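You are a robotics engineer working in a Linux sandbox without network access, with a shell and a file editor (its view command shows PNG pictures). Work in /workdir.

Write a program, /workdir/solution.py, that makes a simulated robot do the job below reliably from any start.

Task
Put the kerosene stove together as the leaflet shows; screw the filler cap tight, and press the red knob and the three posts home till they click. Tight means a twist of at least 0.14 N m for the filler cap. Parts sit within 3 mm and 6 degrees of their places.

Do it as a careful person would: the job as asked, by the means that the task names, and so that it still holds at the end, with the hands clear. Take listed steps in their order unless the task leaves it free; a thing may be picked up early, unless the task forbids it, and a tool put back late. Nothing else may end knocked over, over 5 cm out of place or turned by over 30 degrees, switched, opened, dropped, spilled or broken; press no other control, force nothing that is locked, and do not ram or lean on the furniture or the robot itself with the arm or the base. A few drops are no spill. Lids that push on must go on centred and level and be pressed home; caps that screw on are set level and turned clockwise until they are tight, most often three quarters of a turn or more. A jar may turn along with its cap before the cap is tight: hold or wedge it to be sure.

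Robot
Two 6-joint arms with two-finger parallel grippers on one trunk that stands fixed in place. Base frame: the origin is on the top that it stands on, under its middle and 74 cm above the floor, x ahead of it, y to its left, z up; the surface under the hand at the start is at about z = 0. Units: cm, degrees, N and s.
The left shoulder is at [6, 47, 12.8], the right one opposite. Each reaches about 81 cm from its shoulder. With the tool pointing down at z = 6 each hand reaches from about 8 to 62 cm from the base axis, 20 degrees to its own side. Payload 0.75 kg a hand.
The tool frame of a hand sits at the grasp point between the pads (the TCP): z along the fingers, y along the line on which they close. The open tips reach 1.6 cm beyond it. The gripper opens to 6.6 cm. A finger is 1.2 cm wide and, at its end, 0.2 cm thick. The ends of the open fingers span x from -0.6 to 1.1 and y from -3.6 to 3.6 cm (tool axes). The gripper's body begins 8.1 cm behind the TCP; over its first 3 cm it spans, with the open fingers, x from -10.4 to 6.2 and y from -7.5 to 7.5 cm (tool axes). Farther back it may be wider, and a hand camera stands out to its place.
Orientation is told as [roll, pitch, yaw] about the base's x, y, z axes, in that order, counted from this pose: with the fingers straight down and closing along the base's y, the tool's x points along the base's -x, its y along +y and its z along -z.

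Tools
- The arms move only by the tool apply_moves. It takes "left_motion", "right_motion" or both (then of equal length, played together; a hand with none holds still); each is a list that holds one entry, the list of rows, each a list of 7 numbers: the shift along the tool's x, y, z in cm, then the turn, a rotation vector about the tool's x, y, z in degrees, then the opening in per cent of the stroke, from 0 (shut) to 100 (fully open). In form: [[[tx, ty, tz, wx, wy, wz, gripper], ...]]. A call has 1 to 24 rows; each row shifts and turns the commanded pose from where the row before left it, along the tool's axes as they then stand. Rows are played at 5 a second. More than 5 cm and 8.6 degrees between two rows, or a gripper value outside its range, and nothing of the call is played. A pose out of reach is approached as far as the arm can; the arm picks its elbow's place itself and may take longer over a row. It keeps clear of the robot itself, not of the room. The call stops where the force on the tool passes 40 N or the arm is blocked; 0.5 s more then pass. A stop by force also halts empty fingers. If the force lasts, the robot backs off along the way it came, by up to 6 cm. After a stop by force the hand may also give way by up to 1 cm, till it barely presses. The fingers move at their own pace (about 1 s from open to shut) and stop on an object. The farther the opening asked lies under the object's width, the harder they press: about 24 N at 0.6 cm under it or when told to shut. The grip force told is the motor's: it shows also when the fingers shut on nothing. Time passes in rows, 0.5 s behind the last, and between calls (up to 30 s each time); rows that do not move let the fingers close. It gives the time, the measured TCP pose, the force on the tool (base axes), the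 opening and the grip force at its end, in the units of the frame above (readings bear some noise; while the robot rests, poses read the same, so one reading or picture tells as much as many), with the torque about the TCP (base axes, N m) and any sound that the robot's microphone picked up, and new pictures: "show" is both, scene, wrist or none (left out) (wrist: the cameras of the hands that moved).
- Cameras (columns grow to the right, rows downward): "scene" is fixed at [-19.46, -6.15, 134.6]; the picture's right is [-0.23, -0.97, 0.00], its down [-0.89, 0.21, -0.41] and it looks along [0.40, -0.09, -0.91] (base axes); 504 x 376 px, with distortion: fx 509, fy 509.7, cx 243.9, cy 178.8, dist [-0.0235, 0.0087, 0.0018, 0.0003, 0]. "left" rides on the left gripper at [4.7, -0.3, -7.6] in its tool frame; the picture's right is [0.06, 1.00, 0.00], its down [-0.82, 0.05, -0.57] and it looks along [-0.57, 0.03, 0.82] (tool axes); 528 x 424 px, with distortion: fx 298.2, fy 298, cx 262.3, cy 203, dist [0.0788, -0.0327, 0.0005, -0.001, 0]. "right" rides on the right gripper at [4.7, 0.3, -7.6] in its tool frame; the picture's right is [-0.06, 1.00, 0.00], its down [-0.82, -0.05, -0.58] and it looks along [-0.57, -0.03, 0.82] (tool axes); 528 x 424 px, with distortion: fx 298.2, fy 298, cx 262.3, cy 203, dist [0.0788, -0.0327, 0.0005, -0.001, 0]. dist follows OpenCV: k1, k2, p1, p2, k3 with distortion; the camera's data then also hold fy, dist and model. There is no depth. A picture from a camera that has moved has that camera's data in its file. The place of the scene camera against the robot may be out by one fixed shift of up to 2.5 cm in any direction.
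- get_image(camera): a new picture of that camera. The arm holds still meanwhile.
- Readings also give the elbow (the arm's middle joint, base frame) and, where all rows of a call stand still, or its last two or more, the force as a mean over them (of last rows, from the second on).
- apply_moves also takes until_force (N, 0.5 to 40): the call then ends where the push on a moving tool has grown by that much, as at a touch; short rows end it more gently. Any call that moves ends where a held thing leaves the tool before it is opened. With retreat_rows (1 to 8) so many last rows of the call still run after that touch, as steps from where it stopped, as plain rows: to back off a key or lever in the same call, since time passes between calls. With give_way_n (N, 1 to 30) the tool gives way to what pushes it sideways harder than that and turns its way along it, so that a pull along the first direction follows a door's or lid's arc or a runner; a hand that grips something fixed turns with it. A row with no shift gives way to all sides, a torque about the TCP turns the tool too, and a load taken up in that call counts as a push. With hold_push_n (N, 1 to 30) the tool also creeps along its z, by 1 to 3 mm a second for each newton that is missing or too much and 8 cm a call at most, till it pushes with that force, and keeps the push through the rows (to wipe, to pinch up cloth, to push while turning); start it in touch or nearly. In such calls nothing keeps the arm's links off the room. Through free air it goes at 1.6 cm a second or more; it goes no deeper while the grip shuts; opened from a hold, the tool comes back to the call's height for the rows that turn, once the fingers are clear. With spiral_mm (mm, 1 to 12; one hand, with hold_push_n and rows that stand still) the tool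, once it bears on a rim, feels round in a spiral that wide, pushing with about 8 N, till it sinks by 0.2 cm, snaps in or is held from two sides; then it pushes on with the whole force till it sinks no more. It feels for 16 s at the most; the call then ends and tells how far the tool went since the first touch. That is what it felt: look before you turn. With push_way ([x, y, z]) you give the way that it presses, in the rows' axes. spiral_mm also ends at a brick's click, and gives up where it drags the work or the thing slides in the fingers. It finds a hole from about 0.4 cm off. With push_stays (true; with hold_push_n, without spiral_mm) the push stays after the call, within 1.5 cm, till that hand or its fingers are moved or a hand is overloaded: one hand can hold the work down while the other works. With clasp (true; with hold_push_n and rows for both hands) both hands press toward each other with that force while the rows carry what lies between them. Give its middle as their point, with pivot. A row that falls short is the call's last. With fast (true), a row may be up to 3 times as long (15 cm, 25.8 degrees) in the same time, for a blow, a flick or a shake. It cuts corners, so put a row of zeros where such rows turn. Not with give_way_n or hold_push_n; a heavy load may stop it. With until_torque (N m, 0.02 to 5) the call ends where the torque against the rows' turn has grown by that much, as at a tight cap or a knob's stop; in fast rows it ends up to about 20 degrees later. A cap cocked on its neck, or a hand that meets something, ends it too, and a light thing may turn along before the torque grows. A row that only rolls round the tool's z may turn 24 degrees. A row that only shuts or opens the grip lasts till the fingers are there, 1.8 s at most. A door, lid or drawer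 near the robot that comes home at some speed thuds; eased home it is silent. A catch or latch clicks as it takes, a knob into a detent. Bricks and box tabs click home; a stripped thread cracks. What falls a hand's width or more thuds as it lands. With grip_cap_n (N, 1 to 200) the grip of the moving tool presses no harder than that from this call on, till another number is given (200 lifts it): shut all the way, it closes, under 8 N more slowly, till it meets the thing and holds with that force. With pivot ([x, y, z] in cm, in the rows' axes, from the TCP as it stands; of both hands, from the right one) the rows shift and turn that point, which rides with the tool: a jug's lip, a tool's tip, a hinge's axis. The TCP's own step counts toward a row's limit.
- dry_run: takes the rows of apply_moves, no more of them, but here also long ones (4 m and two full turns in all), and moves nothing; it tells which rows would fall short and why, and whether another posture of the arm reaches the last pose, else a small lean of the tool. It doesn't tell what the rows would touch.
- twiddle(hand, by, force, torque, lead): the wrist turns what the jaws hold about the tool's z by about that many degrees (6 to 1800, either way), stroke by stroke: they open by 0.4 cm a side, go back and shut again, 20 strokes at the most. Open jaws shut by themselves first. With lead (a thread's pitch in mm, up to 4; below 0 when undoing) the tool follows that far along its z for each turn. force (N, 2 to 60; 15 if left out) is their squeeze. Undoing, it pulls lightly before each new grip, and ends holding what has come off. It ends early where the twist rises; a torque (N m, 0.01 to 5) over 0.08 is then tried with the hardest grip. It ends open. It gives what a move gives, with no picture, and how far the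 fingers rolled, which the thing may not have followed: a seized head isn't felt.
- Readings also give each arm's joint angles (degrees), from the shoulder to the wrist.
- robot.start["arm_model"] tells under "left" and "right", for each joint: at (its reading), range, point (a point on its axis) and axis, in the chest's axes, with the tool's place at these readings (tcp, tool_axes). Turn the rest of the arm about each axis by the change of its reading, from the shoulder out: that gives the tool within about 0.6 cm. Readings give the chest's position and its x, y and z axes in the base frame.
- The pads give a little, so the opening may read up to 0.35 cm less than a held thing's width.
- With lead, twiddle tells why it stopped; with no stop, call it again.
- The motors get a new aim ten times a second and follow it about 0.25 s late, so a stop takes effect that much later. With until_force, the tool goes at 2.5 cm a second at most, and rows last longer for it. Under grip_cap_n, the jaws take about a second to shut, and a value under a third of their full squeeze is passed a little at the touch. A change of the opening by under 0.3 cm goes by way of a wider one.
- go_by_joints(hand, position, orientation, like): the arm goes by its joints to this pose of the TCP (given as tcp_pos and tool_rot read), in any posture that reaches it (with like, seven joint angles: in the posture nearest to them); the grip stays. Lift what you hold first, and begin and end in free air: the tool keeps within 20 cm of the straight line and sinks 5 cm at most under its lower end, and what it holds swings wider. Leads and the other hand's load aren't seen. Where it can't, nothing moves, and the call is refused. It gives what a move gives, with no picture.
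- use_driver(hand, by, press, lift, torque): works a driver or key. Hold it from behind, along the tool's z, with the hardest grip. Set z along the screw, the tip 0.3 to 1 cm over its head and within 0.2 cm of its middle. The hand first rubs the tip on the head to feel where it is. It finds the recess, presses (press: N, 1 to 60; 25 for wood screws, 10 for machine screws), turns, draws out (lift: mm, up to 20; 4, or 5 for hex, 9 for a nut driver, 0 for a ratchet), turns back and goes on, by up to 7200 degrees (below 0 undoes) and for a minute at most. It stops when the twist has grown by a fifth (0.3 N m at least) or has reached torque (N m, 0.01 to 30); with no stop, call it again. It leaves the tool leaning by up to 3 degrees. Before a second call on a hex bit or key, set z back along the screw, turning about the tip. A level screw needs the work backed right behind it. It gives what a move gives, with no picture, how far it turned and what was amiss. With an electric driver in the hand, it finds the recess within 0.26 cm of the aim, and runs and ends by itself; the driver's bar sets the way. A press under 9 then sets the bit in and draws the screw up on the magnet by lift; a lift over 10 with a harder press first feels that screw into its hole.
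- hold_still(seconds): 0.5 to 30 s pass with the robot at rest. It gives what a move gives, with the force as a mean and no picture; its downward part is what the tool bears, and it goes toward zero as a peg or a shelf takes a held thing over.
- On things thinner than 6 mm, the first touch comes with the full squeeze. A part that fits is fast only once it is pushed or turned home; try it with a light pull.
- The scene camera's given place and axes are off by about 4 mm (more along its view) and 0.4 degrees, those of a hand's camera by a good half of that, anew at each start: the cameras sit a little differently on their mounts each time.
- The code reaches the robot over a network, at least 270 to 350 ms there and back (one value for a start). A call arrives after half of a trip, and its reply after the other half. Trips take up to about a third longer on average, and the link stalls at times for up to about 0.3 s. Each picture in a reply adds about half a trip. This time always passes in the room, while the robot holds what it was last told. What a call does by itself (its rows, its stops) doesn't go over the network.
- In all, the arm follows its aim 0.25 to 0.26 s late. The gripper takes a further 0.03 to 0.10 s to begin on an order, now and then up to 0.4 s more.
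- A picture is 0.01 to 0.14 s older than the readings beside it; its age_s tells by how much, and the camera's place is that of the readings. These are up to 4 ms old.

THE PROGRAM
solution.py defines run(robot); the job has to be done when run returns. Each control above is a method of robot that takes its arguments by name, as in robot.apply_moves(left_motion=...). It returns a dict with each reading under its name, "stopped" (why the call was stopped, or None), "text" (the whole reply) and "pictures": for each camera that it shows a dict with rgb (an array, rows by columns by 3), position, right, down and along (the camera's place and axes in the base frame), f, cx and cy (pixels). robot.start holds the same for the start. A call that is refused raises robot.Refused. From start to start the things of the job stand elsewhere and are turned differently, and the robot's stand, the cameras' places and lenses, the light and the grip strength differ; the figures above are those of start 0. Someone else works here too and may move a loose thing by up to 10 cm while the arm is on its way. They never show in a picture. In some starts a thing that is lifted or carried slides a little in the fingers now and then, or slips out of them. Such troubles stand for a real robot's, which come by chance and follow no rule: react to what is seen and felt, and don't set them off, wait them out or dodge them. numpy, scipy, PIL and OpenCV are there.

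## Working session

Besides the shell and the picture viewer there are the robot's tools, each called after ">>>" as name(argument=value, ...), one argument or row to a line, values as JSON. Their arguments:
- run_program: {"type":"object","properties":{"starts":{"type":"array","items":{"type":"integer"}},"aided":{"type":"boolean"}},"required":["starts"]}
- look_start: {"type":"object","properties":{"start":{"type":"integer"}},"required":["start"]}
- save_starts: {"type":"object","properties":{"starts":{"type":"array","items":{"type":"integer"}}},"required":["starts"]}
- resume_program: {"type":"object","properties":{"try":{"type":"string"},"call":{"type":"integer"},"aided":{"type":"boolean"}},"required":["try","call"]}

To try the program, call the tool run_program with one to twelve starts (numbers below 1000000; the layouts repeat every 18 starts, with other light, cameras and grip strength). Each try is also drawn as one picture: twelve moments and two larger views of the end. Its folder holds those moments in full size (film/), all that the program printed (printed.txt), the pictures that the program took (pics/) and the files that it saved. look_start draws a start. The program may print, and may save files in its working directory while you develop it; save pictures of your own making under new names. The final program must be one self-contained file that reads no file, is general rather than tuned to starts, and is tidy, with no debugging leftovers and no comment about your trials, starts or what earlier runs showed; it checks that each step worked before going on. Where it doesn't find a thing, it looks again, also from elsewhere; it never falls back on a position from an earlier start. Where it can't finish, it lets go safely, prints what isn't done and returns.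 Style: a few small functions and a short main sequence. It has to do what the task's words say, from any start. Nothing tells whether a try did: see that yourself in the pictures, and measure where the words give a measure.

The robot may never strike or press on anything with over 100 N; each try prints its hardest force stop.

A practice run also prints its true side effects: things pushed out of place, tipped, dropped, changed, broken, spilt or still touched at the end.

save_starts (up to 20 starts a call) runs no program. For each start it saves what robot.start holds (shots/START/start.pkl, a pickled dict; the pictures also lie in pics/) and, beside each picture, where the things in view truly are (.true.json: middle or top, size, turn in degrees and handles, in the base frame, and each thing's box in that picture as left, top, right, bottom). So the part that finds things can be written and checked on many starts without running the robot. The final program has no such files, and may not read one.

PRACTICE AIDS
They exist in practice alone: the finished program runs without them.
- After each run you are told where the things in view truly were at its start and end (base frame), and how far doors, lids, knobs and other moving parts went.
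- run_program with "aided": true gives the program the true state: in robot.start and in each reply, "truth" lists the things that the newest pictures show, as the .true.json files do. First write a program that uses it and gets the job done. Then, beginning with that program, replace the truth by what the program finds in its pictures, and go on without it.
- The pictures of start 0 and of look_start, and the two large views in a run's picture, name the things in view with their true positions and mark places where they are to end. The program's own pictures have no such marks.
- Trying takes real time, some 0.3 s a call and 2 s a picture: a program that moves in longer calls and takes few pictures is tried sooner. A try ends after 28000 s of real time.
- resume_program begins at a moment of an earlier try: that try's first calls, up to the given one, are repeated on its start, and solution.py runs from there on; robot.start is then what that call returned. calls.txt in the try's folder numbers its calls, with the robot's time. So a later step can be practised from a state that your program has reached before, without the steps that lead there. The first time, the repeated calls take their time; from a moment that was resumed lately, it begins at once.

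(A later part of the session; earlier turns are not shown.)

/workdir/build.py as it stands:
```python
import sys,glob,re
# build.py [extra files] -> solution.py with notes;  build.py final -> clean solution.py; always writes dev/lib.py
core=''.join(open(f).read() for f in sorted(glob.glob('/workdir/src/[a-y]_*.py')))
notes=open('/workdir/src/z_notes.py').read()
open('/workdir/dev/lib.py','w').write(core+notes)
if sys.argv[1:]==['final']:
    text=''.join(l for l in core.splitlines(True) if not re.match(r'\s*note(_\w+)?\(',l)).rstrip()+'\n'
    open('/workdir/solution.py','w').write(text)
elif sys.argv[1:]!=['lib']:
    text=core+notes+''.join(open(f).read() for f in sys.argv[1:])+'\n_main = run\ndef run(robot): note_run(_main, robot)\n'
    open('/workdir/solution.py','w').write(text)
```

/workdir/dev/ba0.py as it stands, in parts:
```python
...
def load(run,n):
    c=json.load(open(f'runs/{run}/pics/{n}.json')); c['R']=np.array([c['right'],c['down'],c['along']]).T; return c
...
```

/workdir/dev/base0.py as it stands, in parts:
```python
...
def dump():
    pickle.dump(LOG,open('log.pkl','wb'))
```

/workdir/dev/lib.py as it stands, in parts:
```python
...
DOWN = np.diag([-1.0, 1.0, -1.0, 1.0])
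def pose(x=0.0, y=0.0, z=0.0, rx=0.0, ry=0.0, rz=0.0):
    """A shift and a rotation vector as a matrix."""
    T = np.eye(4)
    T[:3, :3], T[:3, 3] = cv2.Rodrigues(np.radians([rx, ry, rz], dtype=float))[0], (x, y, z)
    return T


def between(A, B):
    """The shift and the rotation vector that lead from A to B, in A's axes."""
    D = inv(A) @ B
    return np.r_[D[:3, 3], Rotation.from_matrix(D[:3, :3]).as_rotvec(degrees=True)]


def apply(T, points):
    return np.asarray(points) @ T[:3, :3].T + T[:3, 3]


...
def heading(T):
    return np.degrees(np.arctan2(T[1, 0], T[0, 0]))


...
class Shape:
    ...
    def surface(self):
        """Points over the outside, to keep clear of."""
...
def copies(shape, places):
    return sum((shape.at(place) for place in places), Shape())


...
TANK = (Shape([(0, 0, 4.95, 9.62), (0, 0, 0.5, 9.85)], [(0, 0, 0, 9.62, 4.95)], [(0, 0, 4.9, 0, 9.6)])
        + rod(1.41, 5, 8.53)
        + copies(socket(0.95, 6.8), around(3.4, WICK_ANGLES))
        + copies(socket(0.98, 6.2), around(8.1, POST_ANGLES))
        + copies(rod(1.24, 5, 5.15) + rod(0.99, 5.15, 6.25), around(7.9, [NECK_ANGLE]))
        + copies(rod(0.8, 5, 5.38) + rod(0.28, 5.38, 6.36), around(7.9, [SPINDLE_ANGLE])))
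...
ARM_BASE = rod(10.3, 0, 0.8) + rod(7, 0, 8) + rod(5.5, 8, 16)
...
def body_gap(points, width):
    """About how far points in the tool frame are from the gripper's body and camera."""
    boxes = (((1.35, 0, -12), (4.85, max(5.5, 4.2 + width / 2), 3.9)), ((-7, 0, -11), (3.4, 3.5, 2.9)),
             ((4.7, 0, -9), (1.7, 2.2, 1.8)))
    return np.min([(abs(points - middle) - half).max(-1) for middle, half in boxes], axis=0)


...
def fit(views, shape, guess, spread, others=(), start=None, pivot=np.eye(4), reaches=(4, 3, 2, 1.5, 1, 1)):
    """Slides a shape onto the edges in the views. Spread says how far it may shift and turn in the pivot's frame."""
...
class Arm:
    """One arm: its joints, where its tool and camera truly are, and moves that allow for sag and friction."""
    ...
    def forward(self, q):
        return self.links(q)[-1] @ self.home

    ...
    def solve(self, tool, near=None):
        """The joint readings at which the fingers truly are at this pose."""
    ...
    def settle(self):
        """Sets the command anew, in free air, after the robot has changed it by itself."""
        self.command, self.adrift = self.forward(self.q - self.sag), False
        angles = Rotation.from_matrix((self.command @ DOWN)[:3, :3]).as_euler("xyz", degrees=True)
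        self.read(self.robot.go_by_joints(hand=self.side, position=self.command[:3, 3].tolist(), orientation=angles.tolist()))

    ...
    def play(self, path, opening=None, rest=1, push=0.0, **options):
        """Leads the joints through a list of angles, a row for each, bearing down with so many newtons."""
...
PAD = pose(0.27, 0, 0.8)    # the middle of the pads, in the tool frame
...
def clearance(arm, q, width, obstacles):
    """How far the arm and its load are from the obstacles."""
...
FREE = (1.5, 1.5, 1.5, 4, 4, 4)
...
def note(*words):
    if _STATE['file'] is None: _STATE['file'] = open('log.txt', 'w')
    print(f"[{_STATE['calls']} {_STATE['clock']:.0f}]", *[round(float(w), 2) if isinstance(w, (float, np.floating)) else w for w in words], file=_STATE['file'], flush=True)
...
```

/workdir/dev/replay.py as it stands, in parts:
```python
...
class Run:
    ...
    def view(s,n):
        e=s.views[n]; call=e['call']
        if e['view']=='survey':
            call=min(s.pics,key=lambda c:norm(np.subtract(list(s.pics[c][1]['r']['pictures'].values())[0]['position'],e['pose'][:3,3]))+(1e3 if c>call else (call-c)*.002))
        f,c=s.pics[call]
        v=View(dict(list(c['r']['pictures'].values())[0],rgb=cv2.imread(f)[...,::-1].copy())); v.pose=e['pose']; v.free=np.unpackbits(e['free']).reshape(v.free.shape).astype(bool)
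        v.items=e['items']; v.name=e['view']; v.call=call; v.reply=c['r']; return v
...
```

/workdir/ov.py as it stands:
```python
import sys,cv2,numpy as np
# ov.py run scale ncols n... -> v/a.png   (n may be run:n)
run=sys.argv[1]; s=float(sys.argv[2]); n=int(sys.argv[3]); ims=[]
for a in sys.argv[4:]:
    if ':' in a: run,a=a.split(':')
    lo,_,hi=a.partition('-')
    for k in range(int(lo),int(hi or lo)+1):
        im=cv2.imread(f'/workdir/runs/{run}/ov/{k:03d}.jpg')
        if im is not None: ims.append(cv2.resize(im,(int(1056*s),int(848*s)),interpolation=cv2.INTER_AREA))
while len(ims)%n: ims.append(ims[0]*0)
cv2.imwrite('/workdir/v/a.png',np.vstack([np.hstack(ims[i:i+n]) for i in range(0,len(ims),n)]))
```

View /workdir/v/a.png

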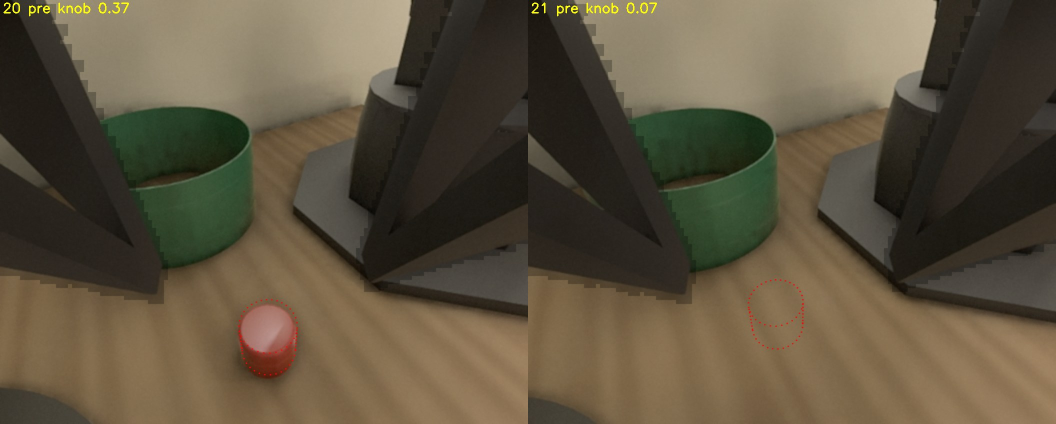

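View /workdir/runs/017_start101/film.png

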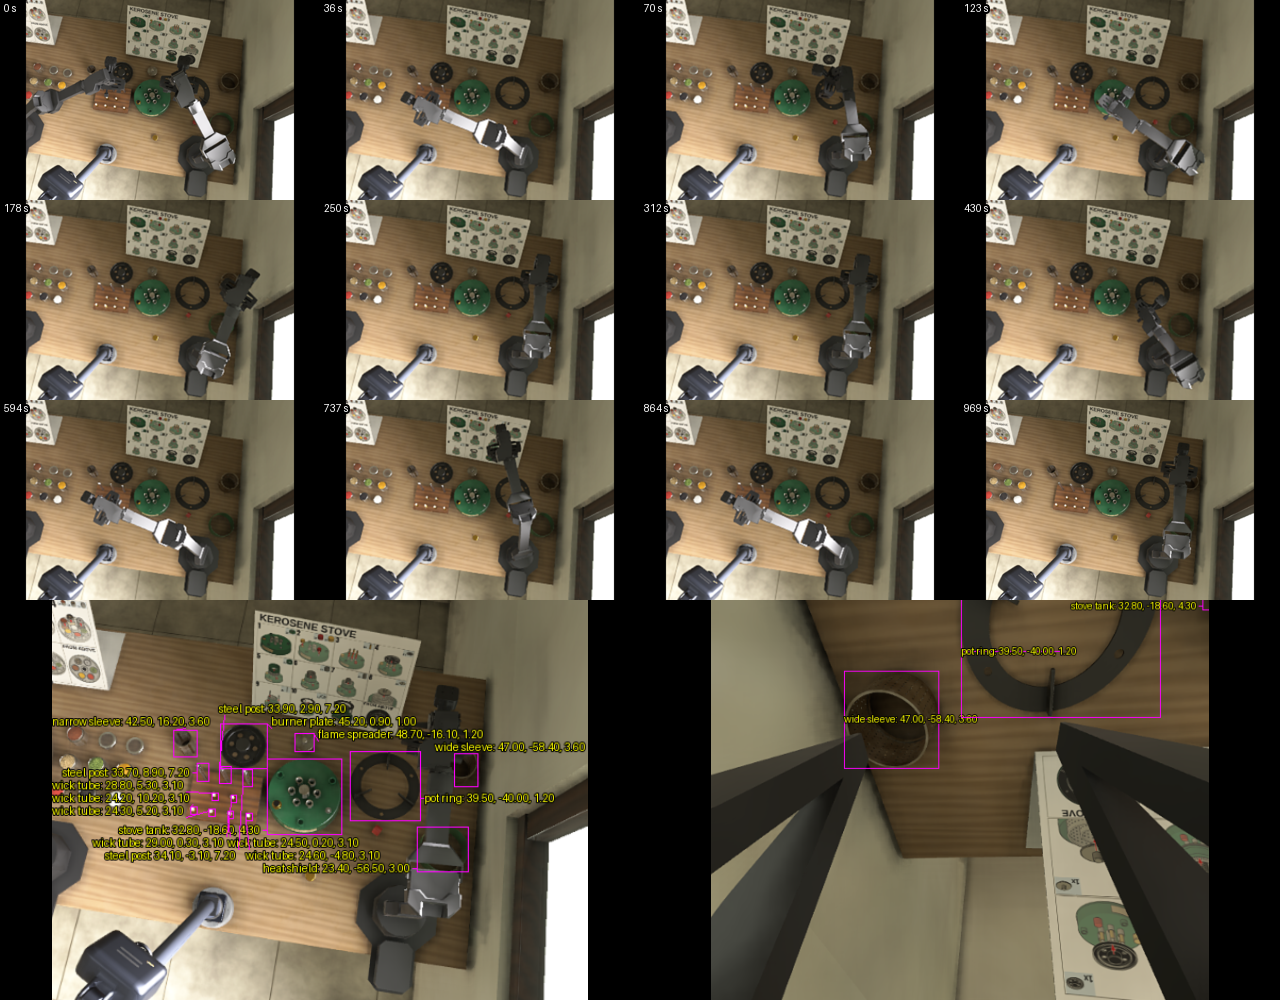

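```bash
cd /workdir && python3 ov.py 017_start101 0.5 3 33 45 57 1 2 8; grep -v "   play" runs/017_start101/log.txt | head -32 | cut -c1-200; grep -n -B12 -A3 "left the fingers" runs/017_start100/log.txt | cut -c1-170
```

```text
[3 7] CHECKPOINT 3 knob
[37 52]    fits [(0.59, 0.191, 29, -16)]
[40 60] view 1 cal 0.53
[40 60] adjust [ 0.6   0.63  0.42 -1.85 -0.28  0.2   0.01  0.03  0.06  2.64 -3.07  0.35] [ 32.33 -18.39] 66.03 rms 0.19
[43 65] view 2 cal 0.53
[43 65] adjust [ 0.32  0.42  0.14 -4.59 -1.3   1.09 -0.02 -0.03  0.22  1.67 -0.05  2.05] [ 33.47 -19.33] 62.78 rms 0.39
[46 71] view 3 cal 0.44
[46 71] adjust [ 0.11  0.34 -0.11 -5.08 -0.71  1.61 -0.17  0.06  0.4   0.77  0.32  3.25] [ 33.61 -19.73] 60.53 rms 0.26
[49 77] view 4 cal 0.53
[49 77] adjust [ 0.03  0.64 -0.77 -5.18 -0.41  1.58 -0.17 -0.01  0.62  0.69  0.12  3.18] [ 33.85 -19.71] 60.52 rms 0.63
[52 82] view 5 cal 0.51
[52 82] adjust [-0.01  0.45 -0.41 -5.11 -0.64  1.59 -0.23  0.02  0.53  0.66  0.25  3.2 ] [ 33.81 -19.68] 60.45 rms 0.68
[55 88] view 6 cal 0.46
[55 88] adjust [ 0.01  0.46 -0.52 -5.17 -0.6   1.69 -0.26  0.03  0.58  0.54  0.29  3.46] [ 33.85 -19.67] 60.08 rms 0.68
[59 98] view 7 cal 0.44
[59 98] adjust [-0.    0.22 -0.11 -5.13 -0.79  1.66 -0.21 -0.01  0.54  0.47  0.19  3.37] [ 33.76 -19.74] 60.09 rms 0.91
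[62 102] view 8 cal 0.49
[62 102] adjust [-0.    0.21 -0.09 -5.16 -0.82  1.59 -0.19 -0.08  0.55  0.38  0.11  3.2 ] [ 33.79 -19.74] 60.27 rms 0.93
[62 102]    fits [(0.5, 0.192, 34, -20)]
[62 102] survey tank (array([ 33.79, -19.82]), 61)
[62 102]    fits [(0.59, 0.277, 40, -41), (0.18, 0.036, 20, -59), (0.19, 0.042, 22, -60)]
[62 102] survey ring (array([ 39.8 , -41.34]), -2)
[62 102]    fits [(0.52, 0.152, 31, 2), (0.52, 0.155, 31, 2), (0.28, 0.046, 26, 2), (0.28, 0.045, 26, 2)]
[62 102] survey rack (array([30.62,  1.72]), 0)
[62 102]    fits [(0.52, 0.243, 47, -1), (0.21, 0.066, 24, -58), (0.27, 0.08, 48, 0)]
[62 102] survey plate (array([46.81, -0.63]), 55)
[62 102]    fits [(0.57, 0.303, 23, -57), (0.21, 0.068, 25, -56), (0.26, 0.07, 48, -62)]
[62 102] survey shield (array([ 23.38, -57.35]), 0)
[62 102]    fits [(0.61, 0.305, 47, -60), (0.24, 0.052, 57, -39), (0.21, 0.042, 58, -28), (0.19, 0.023, 15, -62), (0.16, 0.017, 19, -48)]
[62 102] survey wide sleeve (array([ 46.88, -59.91]), 0)
[62 102]    fits [(0.54, 0.178, 50, -18), (0.43, 0.116, 43, 30), (0.27, 0.056, 27, 34), (0.12, 0.021, 13, -24), (0.27, 0.048, 60, -4)]
[62 102] survey spreader (array([ 49.8 , -17.75]), 0)
615-[376 709]    tank [ 32.25 -18.11   0.02] 1.01 0.09
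616-[376 709] check 0.51 638 [ 0.03  0.01  0.   -0.28  0.32  0.21]
617-[376 709] view 78 check 0.51
618-[376 709] CHECKPOINT 376 shield
619-[376 709] grasp shield cost 3.21 lean 8.0 heading -30.0 [ 24.2  -54.43   0.  ]
620-[378 718]    play 17 miss [ 0.52  0.31 -0.33 -0.15 -0.25  0.19] cm [0.27 0.15 0.08] w 6.56 F [0.1, 0.3, 1.9]
621-[379 719] found 0.45 184 [ 0.09  0.06  0.01 -0.01 -0.   -0.  ]
622-[379 719] view 79 pre shield 0.45
623-[380 722]    play 2 miss [ 0.04  0.04 -0.18  0.    0.11  0.08] cm [0.06 0.01 0.07] w 2.0 F [-0.3, 1.1, 0.5]
624-[381 724]    play 4 miss [ 0.08  0.19 -0.43 -0.09  0.14  0.11] cm [ 0.21 -0.01  0.13] w 2.0 F [0.1, 0.4, 0.9]
625-[381 724] at grip [-0.2   0.1  -0.1   0.01 -0.14 -0.02]
626-[382 726] closed 0.2 32.6 off [-0.22  0.1  -0.04  0.02 -0.34  0.08]
627:[383 728] TROUBLE the shield has left the fingers
628-[384 730]    play 1 miss [ 0.05  0.07 -0.13  0.05  0.15  0.02] cm [0.02 0.03 0.03] w 0.6 F [-1.5, 0.2, -0.5]
629-[385 732]    play 5 miss [-0.07  0.03 -0.54  0.2   0.22  0.16] cm [0.18 0.03 0.28] w 0.6 F [-0.7, 0.1, -2.1]
630-[386 734]    play 1 miss [ 0.04  0.23 -0.28  0.03  0.16  0.13] cm [0.09 0.02 0.06] w 6.56 F [-0.5, -0.7, -1.4]
```

View /workdir/v/a.png

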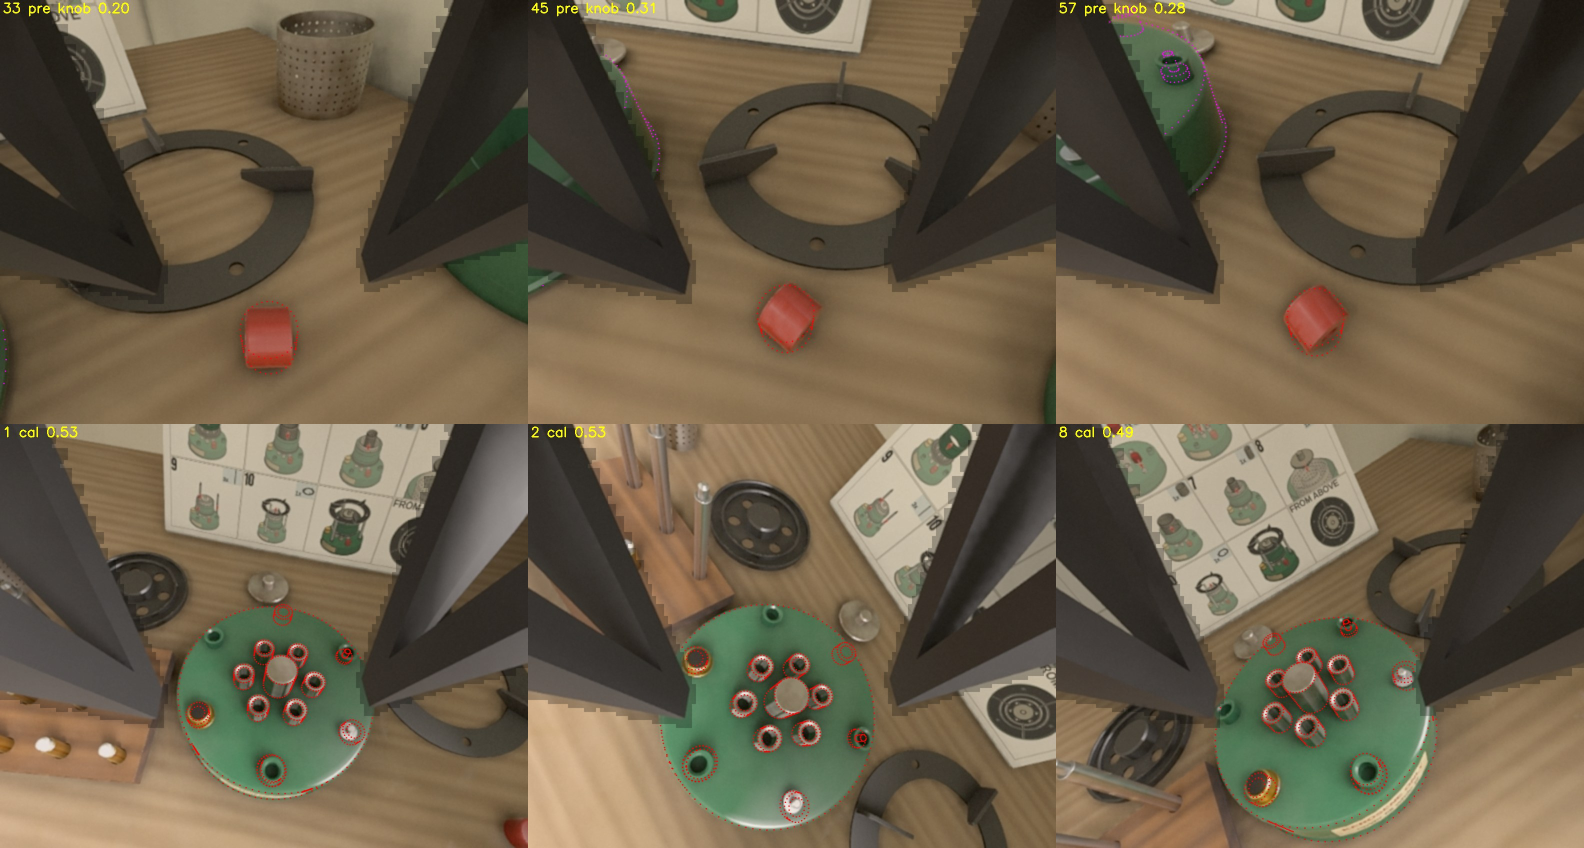

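```bash
cd /workdir; ls runs/017_start96/cp; sed -n 106,110p runs/017_start96/calls.txt; cat dev/x4.py 2>/dev/null | head -30; cat > dev/x6.py <<'E'

def run(robot):
    arm = Arm(robot, "right") if 'arm_model' in robot.start and 'right' in robot.start['pictures'] else None
    note(arm.limits)
    arm.settle()
    start = np.array([0, -3, 83, 0, 100, 0.]); arm.play(list(np.linspace(arm.q, start, 12)[1:]))
    out = []
    for radius in (11, 13, 15, 17, 19, 21):
        for lean in range(-48, 41, 8):
            row = ''
            for head in range(-180, 180, 30):
                tool = pose(6 + radius, -47, 1.25, rz=head) @ pose(ry=-lean) @ DOWN @ inv(PAD)
                try: q = arm.solve(tool)
                except OutOfReach: row += ' '; continue
                path = list(np.linspace(arm.q, q, 14)[1:])
                poses = [arm.command] + [arm.forward(p - arm.sag) for p in path]
                text = robot.robot.dry_run(right_motion=[[[*between(a, b).tolist(), 100] for a, b in zip(poses, poses[1:])]])['text']
                out.append((radius, lean, head, q, text)); row += 'x' if 'short' in text else 'O'
            note(radius, str(lean).rjust(4), row)
    pickle.dump(out, open('map.pkl', 'wb'))
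E
python3 build.py dev/x6.py
```

```text
3.pkl
106 178.4 s dry_run
107 181.1 s apply_moves
108 182.1 s apply_moves
109 187.4 s dry_run
110 187.7 s dry_run

def run(robot):
    job = restore(robot, '/workdir/runs/010_start30/cp/153.pkl'); arm = job.right; cap = job.parts[1]
    def hold(height):
        tool = raised(job.tank.pose @ cap.seat, cap.level + 0.8 + height) @ DOWN
        return tool @ pose(rz=-60 - arm.solve(tool)[5])
    go(job, arm, arm.solve(hold(3)))
    note_truth(arm, cap, look=True)
    for stroke in range(2):
        arm.line(hold(0), pace=0.8, opening=cap.width + 1.4)
        note("miss", between(hold(0), arm.tool()))
        arm.play([arm.q], opening=0, rest=3)
        note("grip", arm.q[5], arm.reply["right_force"], arm.reply["right_moment"], arm.width, arm.reply['right_grip_force'])
        for step in [2] * 8 + [4] * 4 + [8] * 2:
            arm.send([(0, 0, 0, 0, 0, step)] + [np.zeros(6)] * 2)
            note("twist", step, arm.q[5], between(hold(0), arm.tool())[:3], arm.reply["right_force"], arm.reply["right_moment"], arm.width)
        arm.opening = cap.width + 1.4
        arm.send([np.zeros(6)] * 4)
        note("open", arm.q[5], arm.reply["right_force"], arm.reply["right_moment"], arm.width)
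        note_truth(arm, cap, look=True)
```

>>> run_program(
  starts=[96],
  aided=true,
)

```text
start 96: the program ran to its end; ended at 259 s after 782 calls; force stops 0; side effects: none; picture: runs/018_start96/film.png
truly, at the start (base frame, cm): stove tank middle [33.0, -28.0, 4.3], turned -90.0 degrees; wick tube middle [17.2, 0.8, 3.1], turned 93.0 degrees; wick tube middle [17.4, -4.2, 3.1], turned 93.0 degrees; wick tube middle [17.7, -9.2, 3.1], turned 93.0 degrees; wick tube middle [18.0, -14.1, 3.1], turned 93.0 degrees; wick tube middle [21.9, -3.9, 3.1], turned 93.0 degrees; wick tube middle [22.2, -8.9, 3.1], turned 93.0 degrees; burner plate middle [42.1, -9.7, 1.0], turned -83.0 degrees; narrow sleeve middle [34.9, 6.4, 3.6], turned 82.0 degrees; wide sleeve middle [36.7, -67.1, 3.6], turned 83.0 degrees; heat shield middle [20.6, -63.9, 3.0], turned 90.0 degrees; flame spreader middle [48.7, -25.9, 1.2], turned 88.0 degrees; pot ring middle [40.9, -49.7, 1.2], turned -91.0 degrees; steel post middle [26.7, -0.2, 7.2], turned 93.0 degrees; steel post middle [27.1, -6.2, 7.2], turned 93.0 degrees; steel post middle [27.4, -12.1, 7.2], turned 93.0 degrees
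truly, at the end (base frame, cm): stove tank middle [33.0, -28.0, 4.3], turned -90.0 degrees; wick tube middle [17.2, 0.8, 3.1], turned 93.0 degrees; wick tube middle [17.4, -4.2, 3.1], turned 93.0 degrees; wick tube middle [17.7, -9.2, 3.1], turned 93.0 degrees; wick tube middle [18.0, -14.1, 3.1], turned 93.0 degrees; wick tube middle [21.9, -3.9, 3.1], turned 93.0 degrees; wick tube middle [22.2, -8.9, 3.1], turned 93.0 degrees; burner plate middle [42.1, -9.7, 1.0], turned -83.0 degrees; narrow sleeve middle [34.9, 6.4, 3.6], turned 82.0 degrees; wide sleeve middle [36.7, -67.1, 3.6], turned 83.0 degrees; heat shield middle [20.6, -63.9, 3.0], turned 90.0 degrees; flame spreader middle [48.7, -25.9, 1.2], turned 88.0 degrees; pot ring middle [40.9, -49.7, 1.2], turned -91.0 degrees; steel post middle [26.7, -0.2, 7.2], turned 93.0 degrees; steel post middle [27.1, -6.2, 7.2], turned 93.0 degrees; steel post middle [27.4, -12.1, 7.2], turned 93.0 degrees
```

```bash
cd /workdir && head -7 runs/018_start96/log.txt | cut -c1-100; grep -v ">>\|play" runs/018_start96/log.txt | sed 's/^\[[0-9 ]*\] //' | tail -72 | awk '{a[NR%12]=a[NR%12] sprintf("%-23s|",$0)} END{for(i=1;i<=12;i++)print a[i%12]}'; grep "grasp knob" runs/017_start96/log.txt | sed -n 4,40p | cut -c1-90 | awk '{print $6,$8,$10}' | tr '\n' ';'; grep -h "would" runs/018_start96/log.txt | sed 's/.*row [0-9]*: //; s/; short.*//' | sort | uniq -c
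```

```text
[0 0] [[-175.  175.]
 [-104.   70.]
 [   2.  178.]
 [-175.  175.]
 [-105.  126.]
 [-175.  175.]]
[2 4]    play 11 miss [ 0.02  0.15 -0.22 -0.01 -0.18  0.07] cm [0.16 0.01 0.03] w 6.6 F [-3.2, 0.3, 
11  -40  xxxxxOxxxx    |13  -40  xxxxOOOxxx    |15  -40  xxxOOOOOxxx   |17  -40  xxxOOOOOxxx   |19  -40  xxOOOOOOOxx   |21  -40 xxOOOOOOOOxx   |
11  -32  xxxxxOxxxxx   |13  -32  xxxxOOOxxxx   |15  -32  xxxOOOOxxxx   |17  -32  xxxOOOOOxxx   |19  -32  xxOOOOOOOxx   |21  -32  xOOOOOOOOOx   |
11  -24  xxxxxOxxxxx   |13  -24  xxxxOOOxxxx   |15  -24  xxxxOOOxxxx   |17  -24  xxxOOOOOxxx   |19  -24  xxOOOOOOOxx   |21  -24  xOOOOOOOOOx   |
11  -16  xxxxxxxxxxx   |13  -16  xxxxxOxxxxx   |15  -16  xxxxOOOxxxx   |17  -16  xxOOOOOOOxx   |19  -16  OOOOOOOOOOO   |21  -16  OOOOOOOOOOO   |
11   -8  xxxxxxxxxxx   |13   -8  xxxxxOxxxxx   |15   -8  xxxxOOOxxxx   |17   -8  OxOOOOOOOxO   |19   -8  OOOOOOOOOOO   |21   -8  OOOOOOOOOOO   |
11    0  xxxxxxxxxxx   |13    0  xxxxxOxxxxx   |15    0  xxxxxOxxxxx   |17    0  OOOOOOOOOOO   |19    0  OOOOOOOOOOO   |21    0  OOOOOOOOOOO   |
11    8  xxxxxxxxxxx   |13    8  xxxxxxxxxxx   |15    8  OxxxxOxxxxx   |17    8  OOOOOOOOOOO   |19    8  OOOOOOOOOOO   |21    8  OOOOOOOOOOO   |
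11   16  xxxxxxxxxxx   |13   16  xxxxxxxxxxx   |15   16  OxxxxxxxxxO   |17   16  OOOxOxxxOOO   |19   16  OOOOOOOOOOO   |21   16  OOOOOOOOOOO   |
11   24  xxxxxxxxxxx   |13   24  xxxxxxxxxxx   |15   24  OxxxxxxxxxO   |17   24  OOOxxxxxxOO   |19   24  OOOOOxxOOOO   |21   24  OOOOOOOOOOO   |
11   32  xxxxx xxxxx   |13   32  Oxxxx xxxxO   |15   32  OOxxx xxxxO   |17   32  OOxxxxxxxOO   |19   32  OOOxxxxxOOO   |21   32  OOOOOOOOOOO   |
11   40  xxxxx  xxxx   |13   40  Oxxxx  xxxO   |15   40  OOxxx xxxOO   |17   40  OOOxx xxxOO   |19   40  OOOxx xxOOO   |21   40  OOOOOOOOOOO   |
13  -48  xxxxOOOxxx    |15  -48  xxxOOOOOxxx   |17  -48  xxxOOOOOxxx   |19  -48  xxOOOOOOOxx   |21  -48  xxOOOOOOOxx   |real 181.12 cpu 2.68   |
6.13 0.0 90.0;6.52 32.0 -120.0;6.58 8.0 105.0;7.21 0.0 105.0;7.58 16.0 -105.0;7.6 0.0 -90.0;7.83 40.0 -120.0;7.99 8.0 75.0;8.31 0.0 -75.0;8.8 8.0 -90.0;9.11 24.0 -105.0;9.26 24.0 -120.0;9.82 8.0 -105.0;10.02 8.0 90.0;10.2 32.0 -105.0;11.16 16.0 75.0;11.7 40.0 -105.0;12.64 8.0 105.0;13.48 8.0 -75.0;13.82 16.0 -90.0;13.96 16.0 60.0;14.43 8.0 90.0;16.91 40.0 -135.0;6.58 8.0 105.0;7.21 0.0 105.0;7.58 16.0 -105.0;7.6 0.0 -90.0;7.83 40.0 -120.0;7.99 8.0 75.0;8.31 0.0 -75.0;8.8 8.0 -90.0;9.11 24.0 -105.0;9.26 24.0 -120.0;9.82 8.0 -105.0;10.02 8.0 90.0;10.2 32.0 -105.0;11.16 16.0 75.0;
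```

```bash
cd /workdir && cat > /tmp/t3.py <<'E'
import sys; sys.path.insert(0,'/workdir/dev')
from replay import *
import re
job=Run('017_start96').job(100); arm=job.right; arm.errors*=0
M=pickle.load(open('/workdir/runs/018_start96/map.pkl','rb'))
bad=np.array(['short' in m[4] for m in M]); print(len(M),bad.sum(), arm.points[:2])
tools=[arm.forward(m[3]) for m in M]
base=copies(ARM_BASE,[pose(*arm.points[0,:2])]).surface()
g=np.array([clearance(arm,m[3],4.4,base) for m in M]); print('current: dropped good',((g<0)&~bad).sum(),'kept bad',((g>=0)&bad).sum())
def err(d):
    o=np.argsort(d); b=bad[o]; e=np.cumsum(~b)+(b.sum()-np.cumsum(b)); k=np.argmin(e); return e[k],d[o][k]
res=[]
for x in np.arange(-6,7,1.):
  for z in np.arange(-20,0,1.):
    for top in (8,10,13,16,20):
        P=np.array([apply(T,(x,0,z)) for T in tools]); d=np.hypot(norm(P[:,:2]-arm.points[0,:2],axis=1),np.maximum(P[:,2]-top,0)); res.append((*err(d),x,z,top))
print(sorted(res)[:4])
res=[]
for x in np.arange(-3,7,1.):
  for z in np.arange(-16,-4,1.):
   for y in (2,4,6,8):
    for top in (8,10,13,16,20):
        d=np.min([np.hypot(norm(P[:,:2]-arm.points[0,:2],axis=1),np.maximum(P[:,2]-top,0)) for s in (-1,0,1) for P in [np.array([apply(T,(x,s*y,z)) for T in tools])]],0); res.append((*err(d),x,y,z,top))
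print(sorted(res)[:4])
for lo,top in ((0,8),(0,12),(0,16),(8,13),(12,13),(0,20)):
    ax=np.array([(*arm.points[0,:2],z) for z in np.arange(lo,top+.1,1)])
    print(lo,top,err(np.array([body_gap(apply(inv(T),ax),6.6).min() for T in tools])))
E
python3 /tmp/t3.py
```

```text
780 416 [[  5.98 -47.     8.01]
 [  5.98 -47.    12.81]]
current: dropped good 3 kept bad 166
[(np.int64(60), np.float64(16.880339197304867), np.float64(-1.0), np.float64(-9.0), 8), (np.int64(60), np.float64(16.97693280534032), np.float64(-1.0), np.float64(-8.0), 8), (np.int64(61), np.float64(16.805111498176384), np.float64(-1.0), np.float64(-7.0), 8), (np.int64(62), np.float64(16.74354770292958), np.float64(-1.0), np.float64(-7.0), 10)]
[(np.int64(48), np.float64(14.278925555749272), np.float64(0.0), 4, np.float64(-6.0), 8), (np.int64(48), np.float64(14.278925555749272), np.float64(0.0), 4, np.float64(-6.0), 10), (np.int64(48), np.float64(14.278925555749272), np.float64(0.0), 4, np.float64(-6.0), 13), (np.int64(48), np.float64(14.278925555749272), np.float64(0.0), 4, np.float64(-6.0), 16)]
0 8 (np.int64(109), np.float64(7.710699638244255))
0 12 (np.int64(119), np.float64(6.098020521510911))
0 16 (np.int64(120), np.float64(6.098020521510911))
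8 13 (np.int64(120), np.float64(6.571884329953121))
12 13 (np.int64(108), np.float64(8.062422631924996))
0 20 (np.int64(119), np.float64(6.098020521510911))
```

```bash
cd /workdir && grep -l "left the tool\|left the fingers" runs/*/log.txt; cat > /tmp/t4.py <<'E'
import sys,glob,pickle,numpy as np
np.set_printoptions(precision=1,suppress=True,linewidth=200)
import subprocess
for f in subprocess.getoutput('grep -l "left the tool\|left the fingers" /workdir/runs/*/log.txt').split():
    L=[e for e in pickle.load(open(f.replace('.txt','.pkl'),'rb')) if 'r' in e and e['name']!='dry_run']
    for i,e in enumerate(L):
        if 'left the tool' in e['r']['text'] and e['call']>20:
            print(f)
            for g in L[max(i-4,0):i+1]:
                r=g['r']; m=g['kw'].get('right_motion') or g['kw'].get('left_motion') or [[]]
                print('  ',g['call'],r['clock'],'rows',len(m[0]),'open',round(m[0][-1][6]) if m[0] else None,np.array(r['right_tcp_pos']),r['right_width'],r.get('heard'),r['stopped'])
            break
E
python3 /tmp/t4.py 2>&1 | cut -c1-220; grep -h -B6 "left the fingers" runs/017_start100/log.txt runs/015_start57/log.txt | cut -c1-150 | tail -8
```

```text
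runs/012_start40/log.txt
runs/013_start45/log.txt
runs/013_start47/log.txt
runs/015_start57/log.txt
runs/015_start68/log.txt
runs/016_start77/log.txt
runs/016_start91/log.txt
runs/017_start100/log.txt
runs/017_start101/log.txt
/tmp/t4.py:4: SyntaxWarning: invalid escape sequence '\|'
  for f in subprocess.getoutput('grep -l "left the tool\|left the fingers" /workdir/runs/*/log.txt').split():
/workdir/runs/012_start40/log.txt
   161 288.1 rows 3 open 0 [ 29.7 -11.6   6.9] 2.33 None None
   162 289.6 rows 3 open 0 [ 29.7 -11.7   6.9] 2.21 None None
   163 290.9 rows 3 open 0 [ 29.6 -11.7   6.9] 2.02 None None
   164 292.4 rows 3 open 0 [ 29.6 -11.7   6.8] 1.79 None None
   165 294.2 rows 3 open 0 [ 29.7 -11.6   6.9] 0.0 None stopped in row 3 (right hand): the held thing left the tool; the commanded pose is now the measured one
/workdir/runs/013_start45/log.txt
   153 316.1 rows 7 open 0 [ 28.6 -11.5   7.2] 2.62 None None
   154 318.3 rows 7 open 0 [ 28.6 -11.4   7.2] 2.6 None None
   155 320.5 rows 7 open 0 [ 28.4 -11.4   7.2] 2.65 None None
   156 322.8 rows 7 open 0 [ 28.  -10.9   7.2] 2.2 None None
   157 324.5 rows 7 open 0 [ 27.9 -11.    7.3] 0.0 None stopped in row 5 (right hand): the held thing left the tool; the commanded pose is now the measured one
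/workdir/runs/013_start47/log.txt
   149 305.2 rows 7 open 0 [ 28.2 -12.2   7.4] 2.62 None None
   150 307.4 rows 7 open 0 [ 28.2 -12.2   7.4] 2.62 None None
   151 309.6 rows 7 open 0 [ 28.1 -12.1   7.4] 2.67 None None
   152 311.8 rows 7 open 0 [ 27.7 -11.7   7.4] 2.25 None None
   153 313.4 rows 7 open 0 [ 27.4 -11.7   7.4] 0.0 None stopped in row 5 (right hand): the held thing left the tool; the commanded pose is now the measured one
/workdir/runs/015_start57/log.txt
   427 837.7 rows 1 open 100 [ 24.4 -51.   12.6] 6.58 None None
   428 840.5 rows 3 open 30 [ 24.4 -51.2   9.2] 2.04 None None
   429 842.8 rows 5 open 30 [ 24.7 -51.2   6.2] 2.04 None None
   430 845.1 rows 5 open 0 [ 24.7 -51.2   6.2] 0.2 None None
   431 847.5 rows 6 open 0 [ 24.8 -51.2  10.3] 0.0 None stopped in row 6 (right hand): the held thing left the tool; the commanded pose is now the measured one
/workdir/runs/015_start68/log.txt
   161 339.2 rows 7 open 0 [ 29.1 -10.8   7.4] 2.67 None None
   162 341.5 rows 7 open 0 [ 29.1 -10.8   7.3] 2.67 None None
   163 343.7 rows 7 open 0 [ 29.1 -10.8   7.3] 2.67 None None
   164 346.0 rows 7 open 0 [ 28.5 -10.3   7.3] 2.43 None None
   165 348.0 rows 7 open 0 [ 28.3 -10.    7.3] 0.0 None stopped in row 6 (right hand): the held thing left the tool; the commanded pose is now the measured one
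/workdir/runs/016_start77/log.txt
   685 1331.0 rows 6 open 100 [ 34.6 -11.4  21.6] 1.07 None None
   687 1332.9 rows 3 open 100 [ 34.6 -11.4  21.7] 1.07 None None
   689 1339.3 rows 24 open 0 [ 28.2 -48.7  26.7] 1.07 None None
   690 1341.7 rows 8 open 0 [ 26.4 -53.   16.1] 0.77 None None
   691 1342.9 rows 1 open 0 [ 26.4 -53.   16. ] 0.0 None stopped in row 1 (right hand): the held thing left the tool; the commanded pose is now the measured one
/workdir/runs/016_start91/log.txt
   555 1126.2 rows 3 open 46 [29.4 -6.4 15.4] 3.0 None None
   556 1128.5 rows 4 open 46 [29.7 -6.1 12.5] 3.0 None None
   557 1130.8 rows 5 open 0 [29.7 -6.1 12.3] 1.08 None None
   558 1132.9 rows 6 open 0 [29.7 -6.1 15.9] 0.0 None None
   559 1133.9 rows 5 open 0 [29.7 -6.  16.1] 0.0 None stopped in row 1 (right hand): the held thing left the tool; the commanded pose is now the measured one
/workdir/runs/017_start101/log.txt
   84 137.9 rows 3 open 67 [ 22.8 -42.5   5.1] 4.4 None None
   85 140.2 rows 4 open 67 [ 22.7 -42.9   2.3] 4.4 None None
   86 142.4 rows 5 open 0 [ 22.7 -42.9   2.3] 2.52 None None
   87 144.2 rows 5 open 0 [ 22.7 -42.8   6.4] 2.52 None None
   89 147.3 rows 23 open 0 [ 28.  -37.9  10.1] 0.0 None stopped in row 9 (right hand): the held thing left the tool; the commanded pose is now the measured one
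--
[576 1136]    play 2 miss [-0.04  0.33  0.61  0.11 -0.01 -0.15] cm [-0.27 -0.18 -0.62] w 3.4 F [-3.9, -2.6, 1.0]
[577 1138]    play 3 miss [-0.07 -0.1   0.18  0.09 -0.34 -0.23] cm [ 0.07 -0.01  0.01] w 3.4 F [0.6, 0.2, 1.4]
[577 1138] at grip [ 0.   -0.07 -0.02  0.17 -0.23 -0.11]
[578 1140] closed 1.47 31.9 off [ 0.02 -0.04  0.04  0.16 -0.13 -0.11]
[579 1143]    play 5 miss [-0.04  0.45  0.67 -0.07 -0.31 -0.28] cm [-0.17 -0.2  -0.77] w 1.47 F [-0.6, -0.3, -3.0]
[581 1146]   >> apply_moves stopped in row 7 (right hand): the held thing left the tool; the commanded pose is now the measured one
[581 1146] TROUBLE the spreader has left the fingers
```

```bash
cd /workdir && cat > /tmp/t5.py <<'E'
import sys; sys.path.insert(0,'/workdir/dev')
from replay import *
for name in sys.argv[1:]:
    r=Run(name); out=[]
    for n in range(1,9):
        v=r.view(n)
        if not v.name.startswith('cal'): continue
        T=v.items[0]; T=T@pose(rz=-60*round(heading(T)/60))
        s=[fit([v],TANK,T@pose(rz=a),FREE).score for a in range(0,360,60)]
        out.append(f'{s[0]:.2f}/{max(s[1:]):.2f}@{60*(1+np.argmax(s[1:]))}')
    print(name,*out,flush=True)
E
(python3 /tmp/t5.py 017_start101 017_start92 017_start93 017_start94 017_start95 017_start96 & python3 /tmp/t5.py 017_start97 017_start98 017_start99 017_start100 017_start102 017_start103; wait); grep -h -m1 "fits" runs/017_start*/log.txt | tr '\n' ' '; grep -h "adjust" runs/017_start*/log.txt | grep "^\[6[0-2] " | cut -c1-150
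```

```text
017_start101 0.64/0.57@120 0.66/0.60@120 0.54/0.48@240 0.62/0.55@120 0.61/0.54@120 0.55/0.50@240 0.53/0.48@240 0.59/0.53@120
017_start97 0.66/0.60@120 0.66/0.59@120 0.56/0.50@120 0.63/0.57@120 0.63/0.57@120 0.54/0.48@240 0.53/0.48@240 0.61/0.55@120
017_start92 0.70/0.63@120 0.68/0.62@120 0.59/0.52@120 0.65/0.60@240 0.64/0.58@120 0.56/0.51@120 0.56/0.50@240 0.63/0.58@120
017_start98 0.71/0.64@120 0.68/0.61@120 0.61/0.54@240 0.63/0.57@240 0.65/0.58@120 0.60/0.54@240 0.59/0.53@240 0.64/0.58@120
017_start93 0.69/0.61@120 0.70/0.62@120 0.59/0.51@120 0.68/0.59@120 0.63/0.57@120 0.58/0.52@240 0.57/0.51@240 0.64/0.58@120
017_start99 0.66/0.60@120 0.68/0.60@240 0.57/0.50@240 0.63/0.56@120 0.63/0.56@120 0.55/0.48@120 0.56/0.51@240 0.61/0.56@120
017_start100 0.63/0.57@120 0.62/0.56@120 0.53/0.47@120 0.59/0.53@240 0.58/0.52@120 0.52/0.47@120 0.51/0.46@240 0.58/0.52@120
017_start94 0.67/0.61@240 0.67/0.61@120 0.57/0.50@120 0.64/0.57@240 0.62/0.56@120 0.55/0.49@120 0.54/0.50@240 0.61/0.57@120
017_start95 0.69/0.62@120 0.70/0.63@120 0.61/0.54@240 0.69/0.61@240 0.66/0.59@120 0.60/0.53@240 0.59/0.53@240 0.65/0.58@120
017_start102 0.71/0.63@120 0.71/0.62@240 0.62/0.55@120 0.69/0.61@240 0.67/0.59@120 0.61/0.55@240 0.60/0.54@240 0.65/0.57@120
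017_start103 0.66/0.60@120 0.66/0.59@120 0.56/0.50@120 0.62/0.55@240 0.62/0.57@120 0.52/0.48@120 0.55/0.51@240 0.63/0.58@120
017_start96 0.64/0.59@120 0.64/0.57@120 0.55/0.50@120 0.63/0.57@240 0.59/0.54@120 0.51/0.48@240 0.51/0.45@240 0.58/0.53@120
[37 47]    fits [(0.59, 0.213, 33, -17)] [37 52]    fits [(0.59, 0.191, 29, -16)] [37 48]    fits [(0.7, 0.34, 32, -28)] [37 47]    fits [(0.64, 0.231, 33, -20)] [37 50]    fits [(0.69, 0.266, 33, -23)] [37 48]    fits [(0.66, 0.248, 32, -19)] [37 48]    fits [(0.64, 0.242, 33, -19)] [37 51]    fits [(0.71, 0.277, 30, -17)] [37 48]    fits [(0.63, 0.233, 34, -29)] [37 53]    fits [(0.64, 0.222, 35, -18)] [37 48]    fits [(0.67, 0.314, 34, -25)] [37 50]    fits [(0.65, 0.248, 32, -18)] [62 98] adjust [-0.    0.14  0.    0.35  1.63  0.7   0.16 -0.07 -0.39 -0.25 -0.24  1.28] [ 32.34 -18.  ] 0.13 rms 0.58
[62 102] adjust [-0.    0.21 -0.09 -5.16 -0.82  1.59 -0.19 -0.08  0.55  0.38  0.11  3.2 ] [ 33.79 -19.74] 60.27 rms 0.93
[62 100] adjust [-0.    0.19 -0.31 -2.36 -0.22 -1.01 -0.06  0.14 -0.01 -0.03  0.21 -1.88] [ 33.44 -28.57] -0.77 rms 0.47
[62 95] adjust [-0.   -0.23  0.33  2.73 -0.8  -0.45  0.19 -0.16 -0.01  0.02 -0.41 -0.81] [ 32.1  -18.07] 2.11 rms 0.53
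[62 104] adjust [-0.01  0.18  0.14 -2.45  1.71 -1.7   0.05  0.06  0.09 -0.02 -0.25 -3.49] [ 31.82 -24.18] 0.56 rms 0.77
[62 97] adjust [-0.    0.08  0.06 -1.6  -1.68 -0.85 -0.44 -0.1  -0.02 -0.03 -0.18 -1.57] [ 33.72 -18.44] -0.39 rms 0.59
[62 98] adjust [-0.   -0.16 -0.08  2.01  0.53  0.48 -0.06  0.2   0.14 -0.07 -0.47  0.87] [ 32.53 -17.58] 0.54 rms 0.51
[62 104] adjust [-0.    0.25 -0.08 -3.89  0.58 -0.03  0.2  -0.01 -0.32 -0.13 -0.1  -0.06] [ 31.89 -19.53] 0.84 rms 0.5
[62 100] adjust [-0.01 -0.11  0.14  1.49  0.27  0.17  0.08  0.17 -0.07 -0.07 -0.17  0.3 ] [ 32.66 -27.74] 0.2 rms 0.59
[62 104] adjust [-0.    0.14 -0.1   0.39  1.07 -0.61  0.47 -0.16 -0.29 -0.02 -0.54 -1.09] [ 33.65 -18.32] -0.7 rms 0.49
[62 98] adjust [ 0.    0.13 -0.57  2.13  0.45 -0.09  0.35 -0.01 -0.04 -0.26 -0.18 -0.16] [ 32.68 -23.22] -0.28 rms 0.58
[62 102] adjust [-0.    0.11  0.15 -2.02 -0.51 -0.44 -0.   -0.11  0.11  0.25 -0.14 -0.79] [ 33.31 -18.52] -0.21 rms 0.6
```

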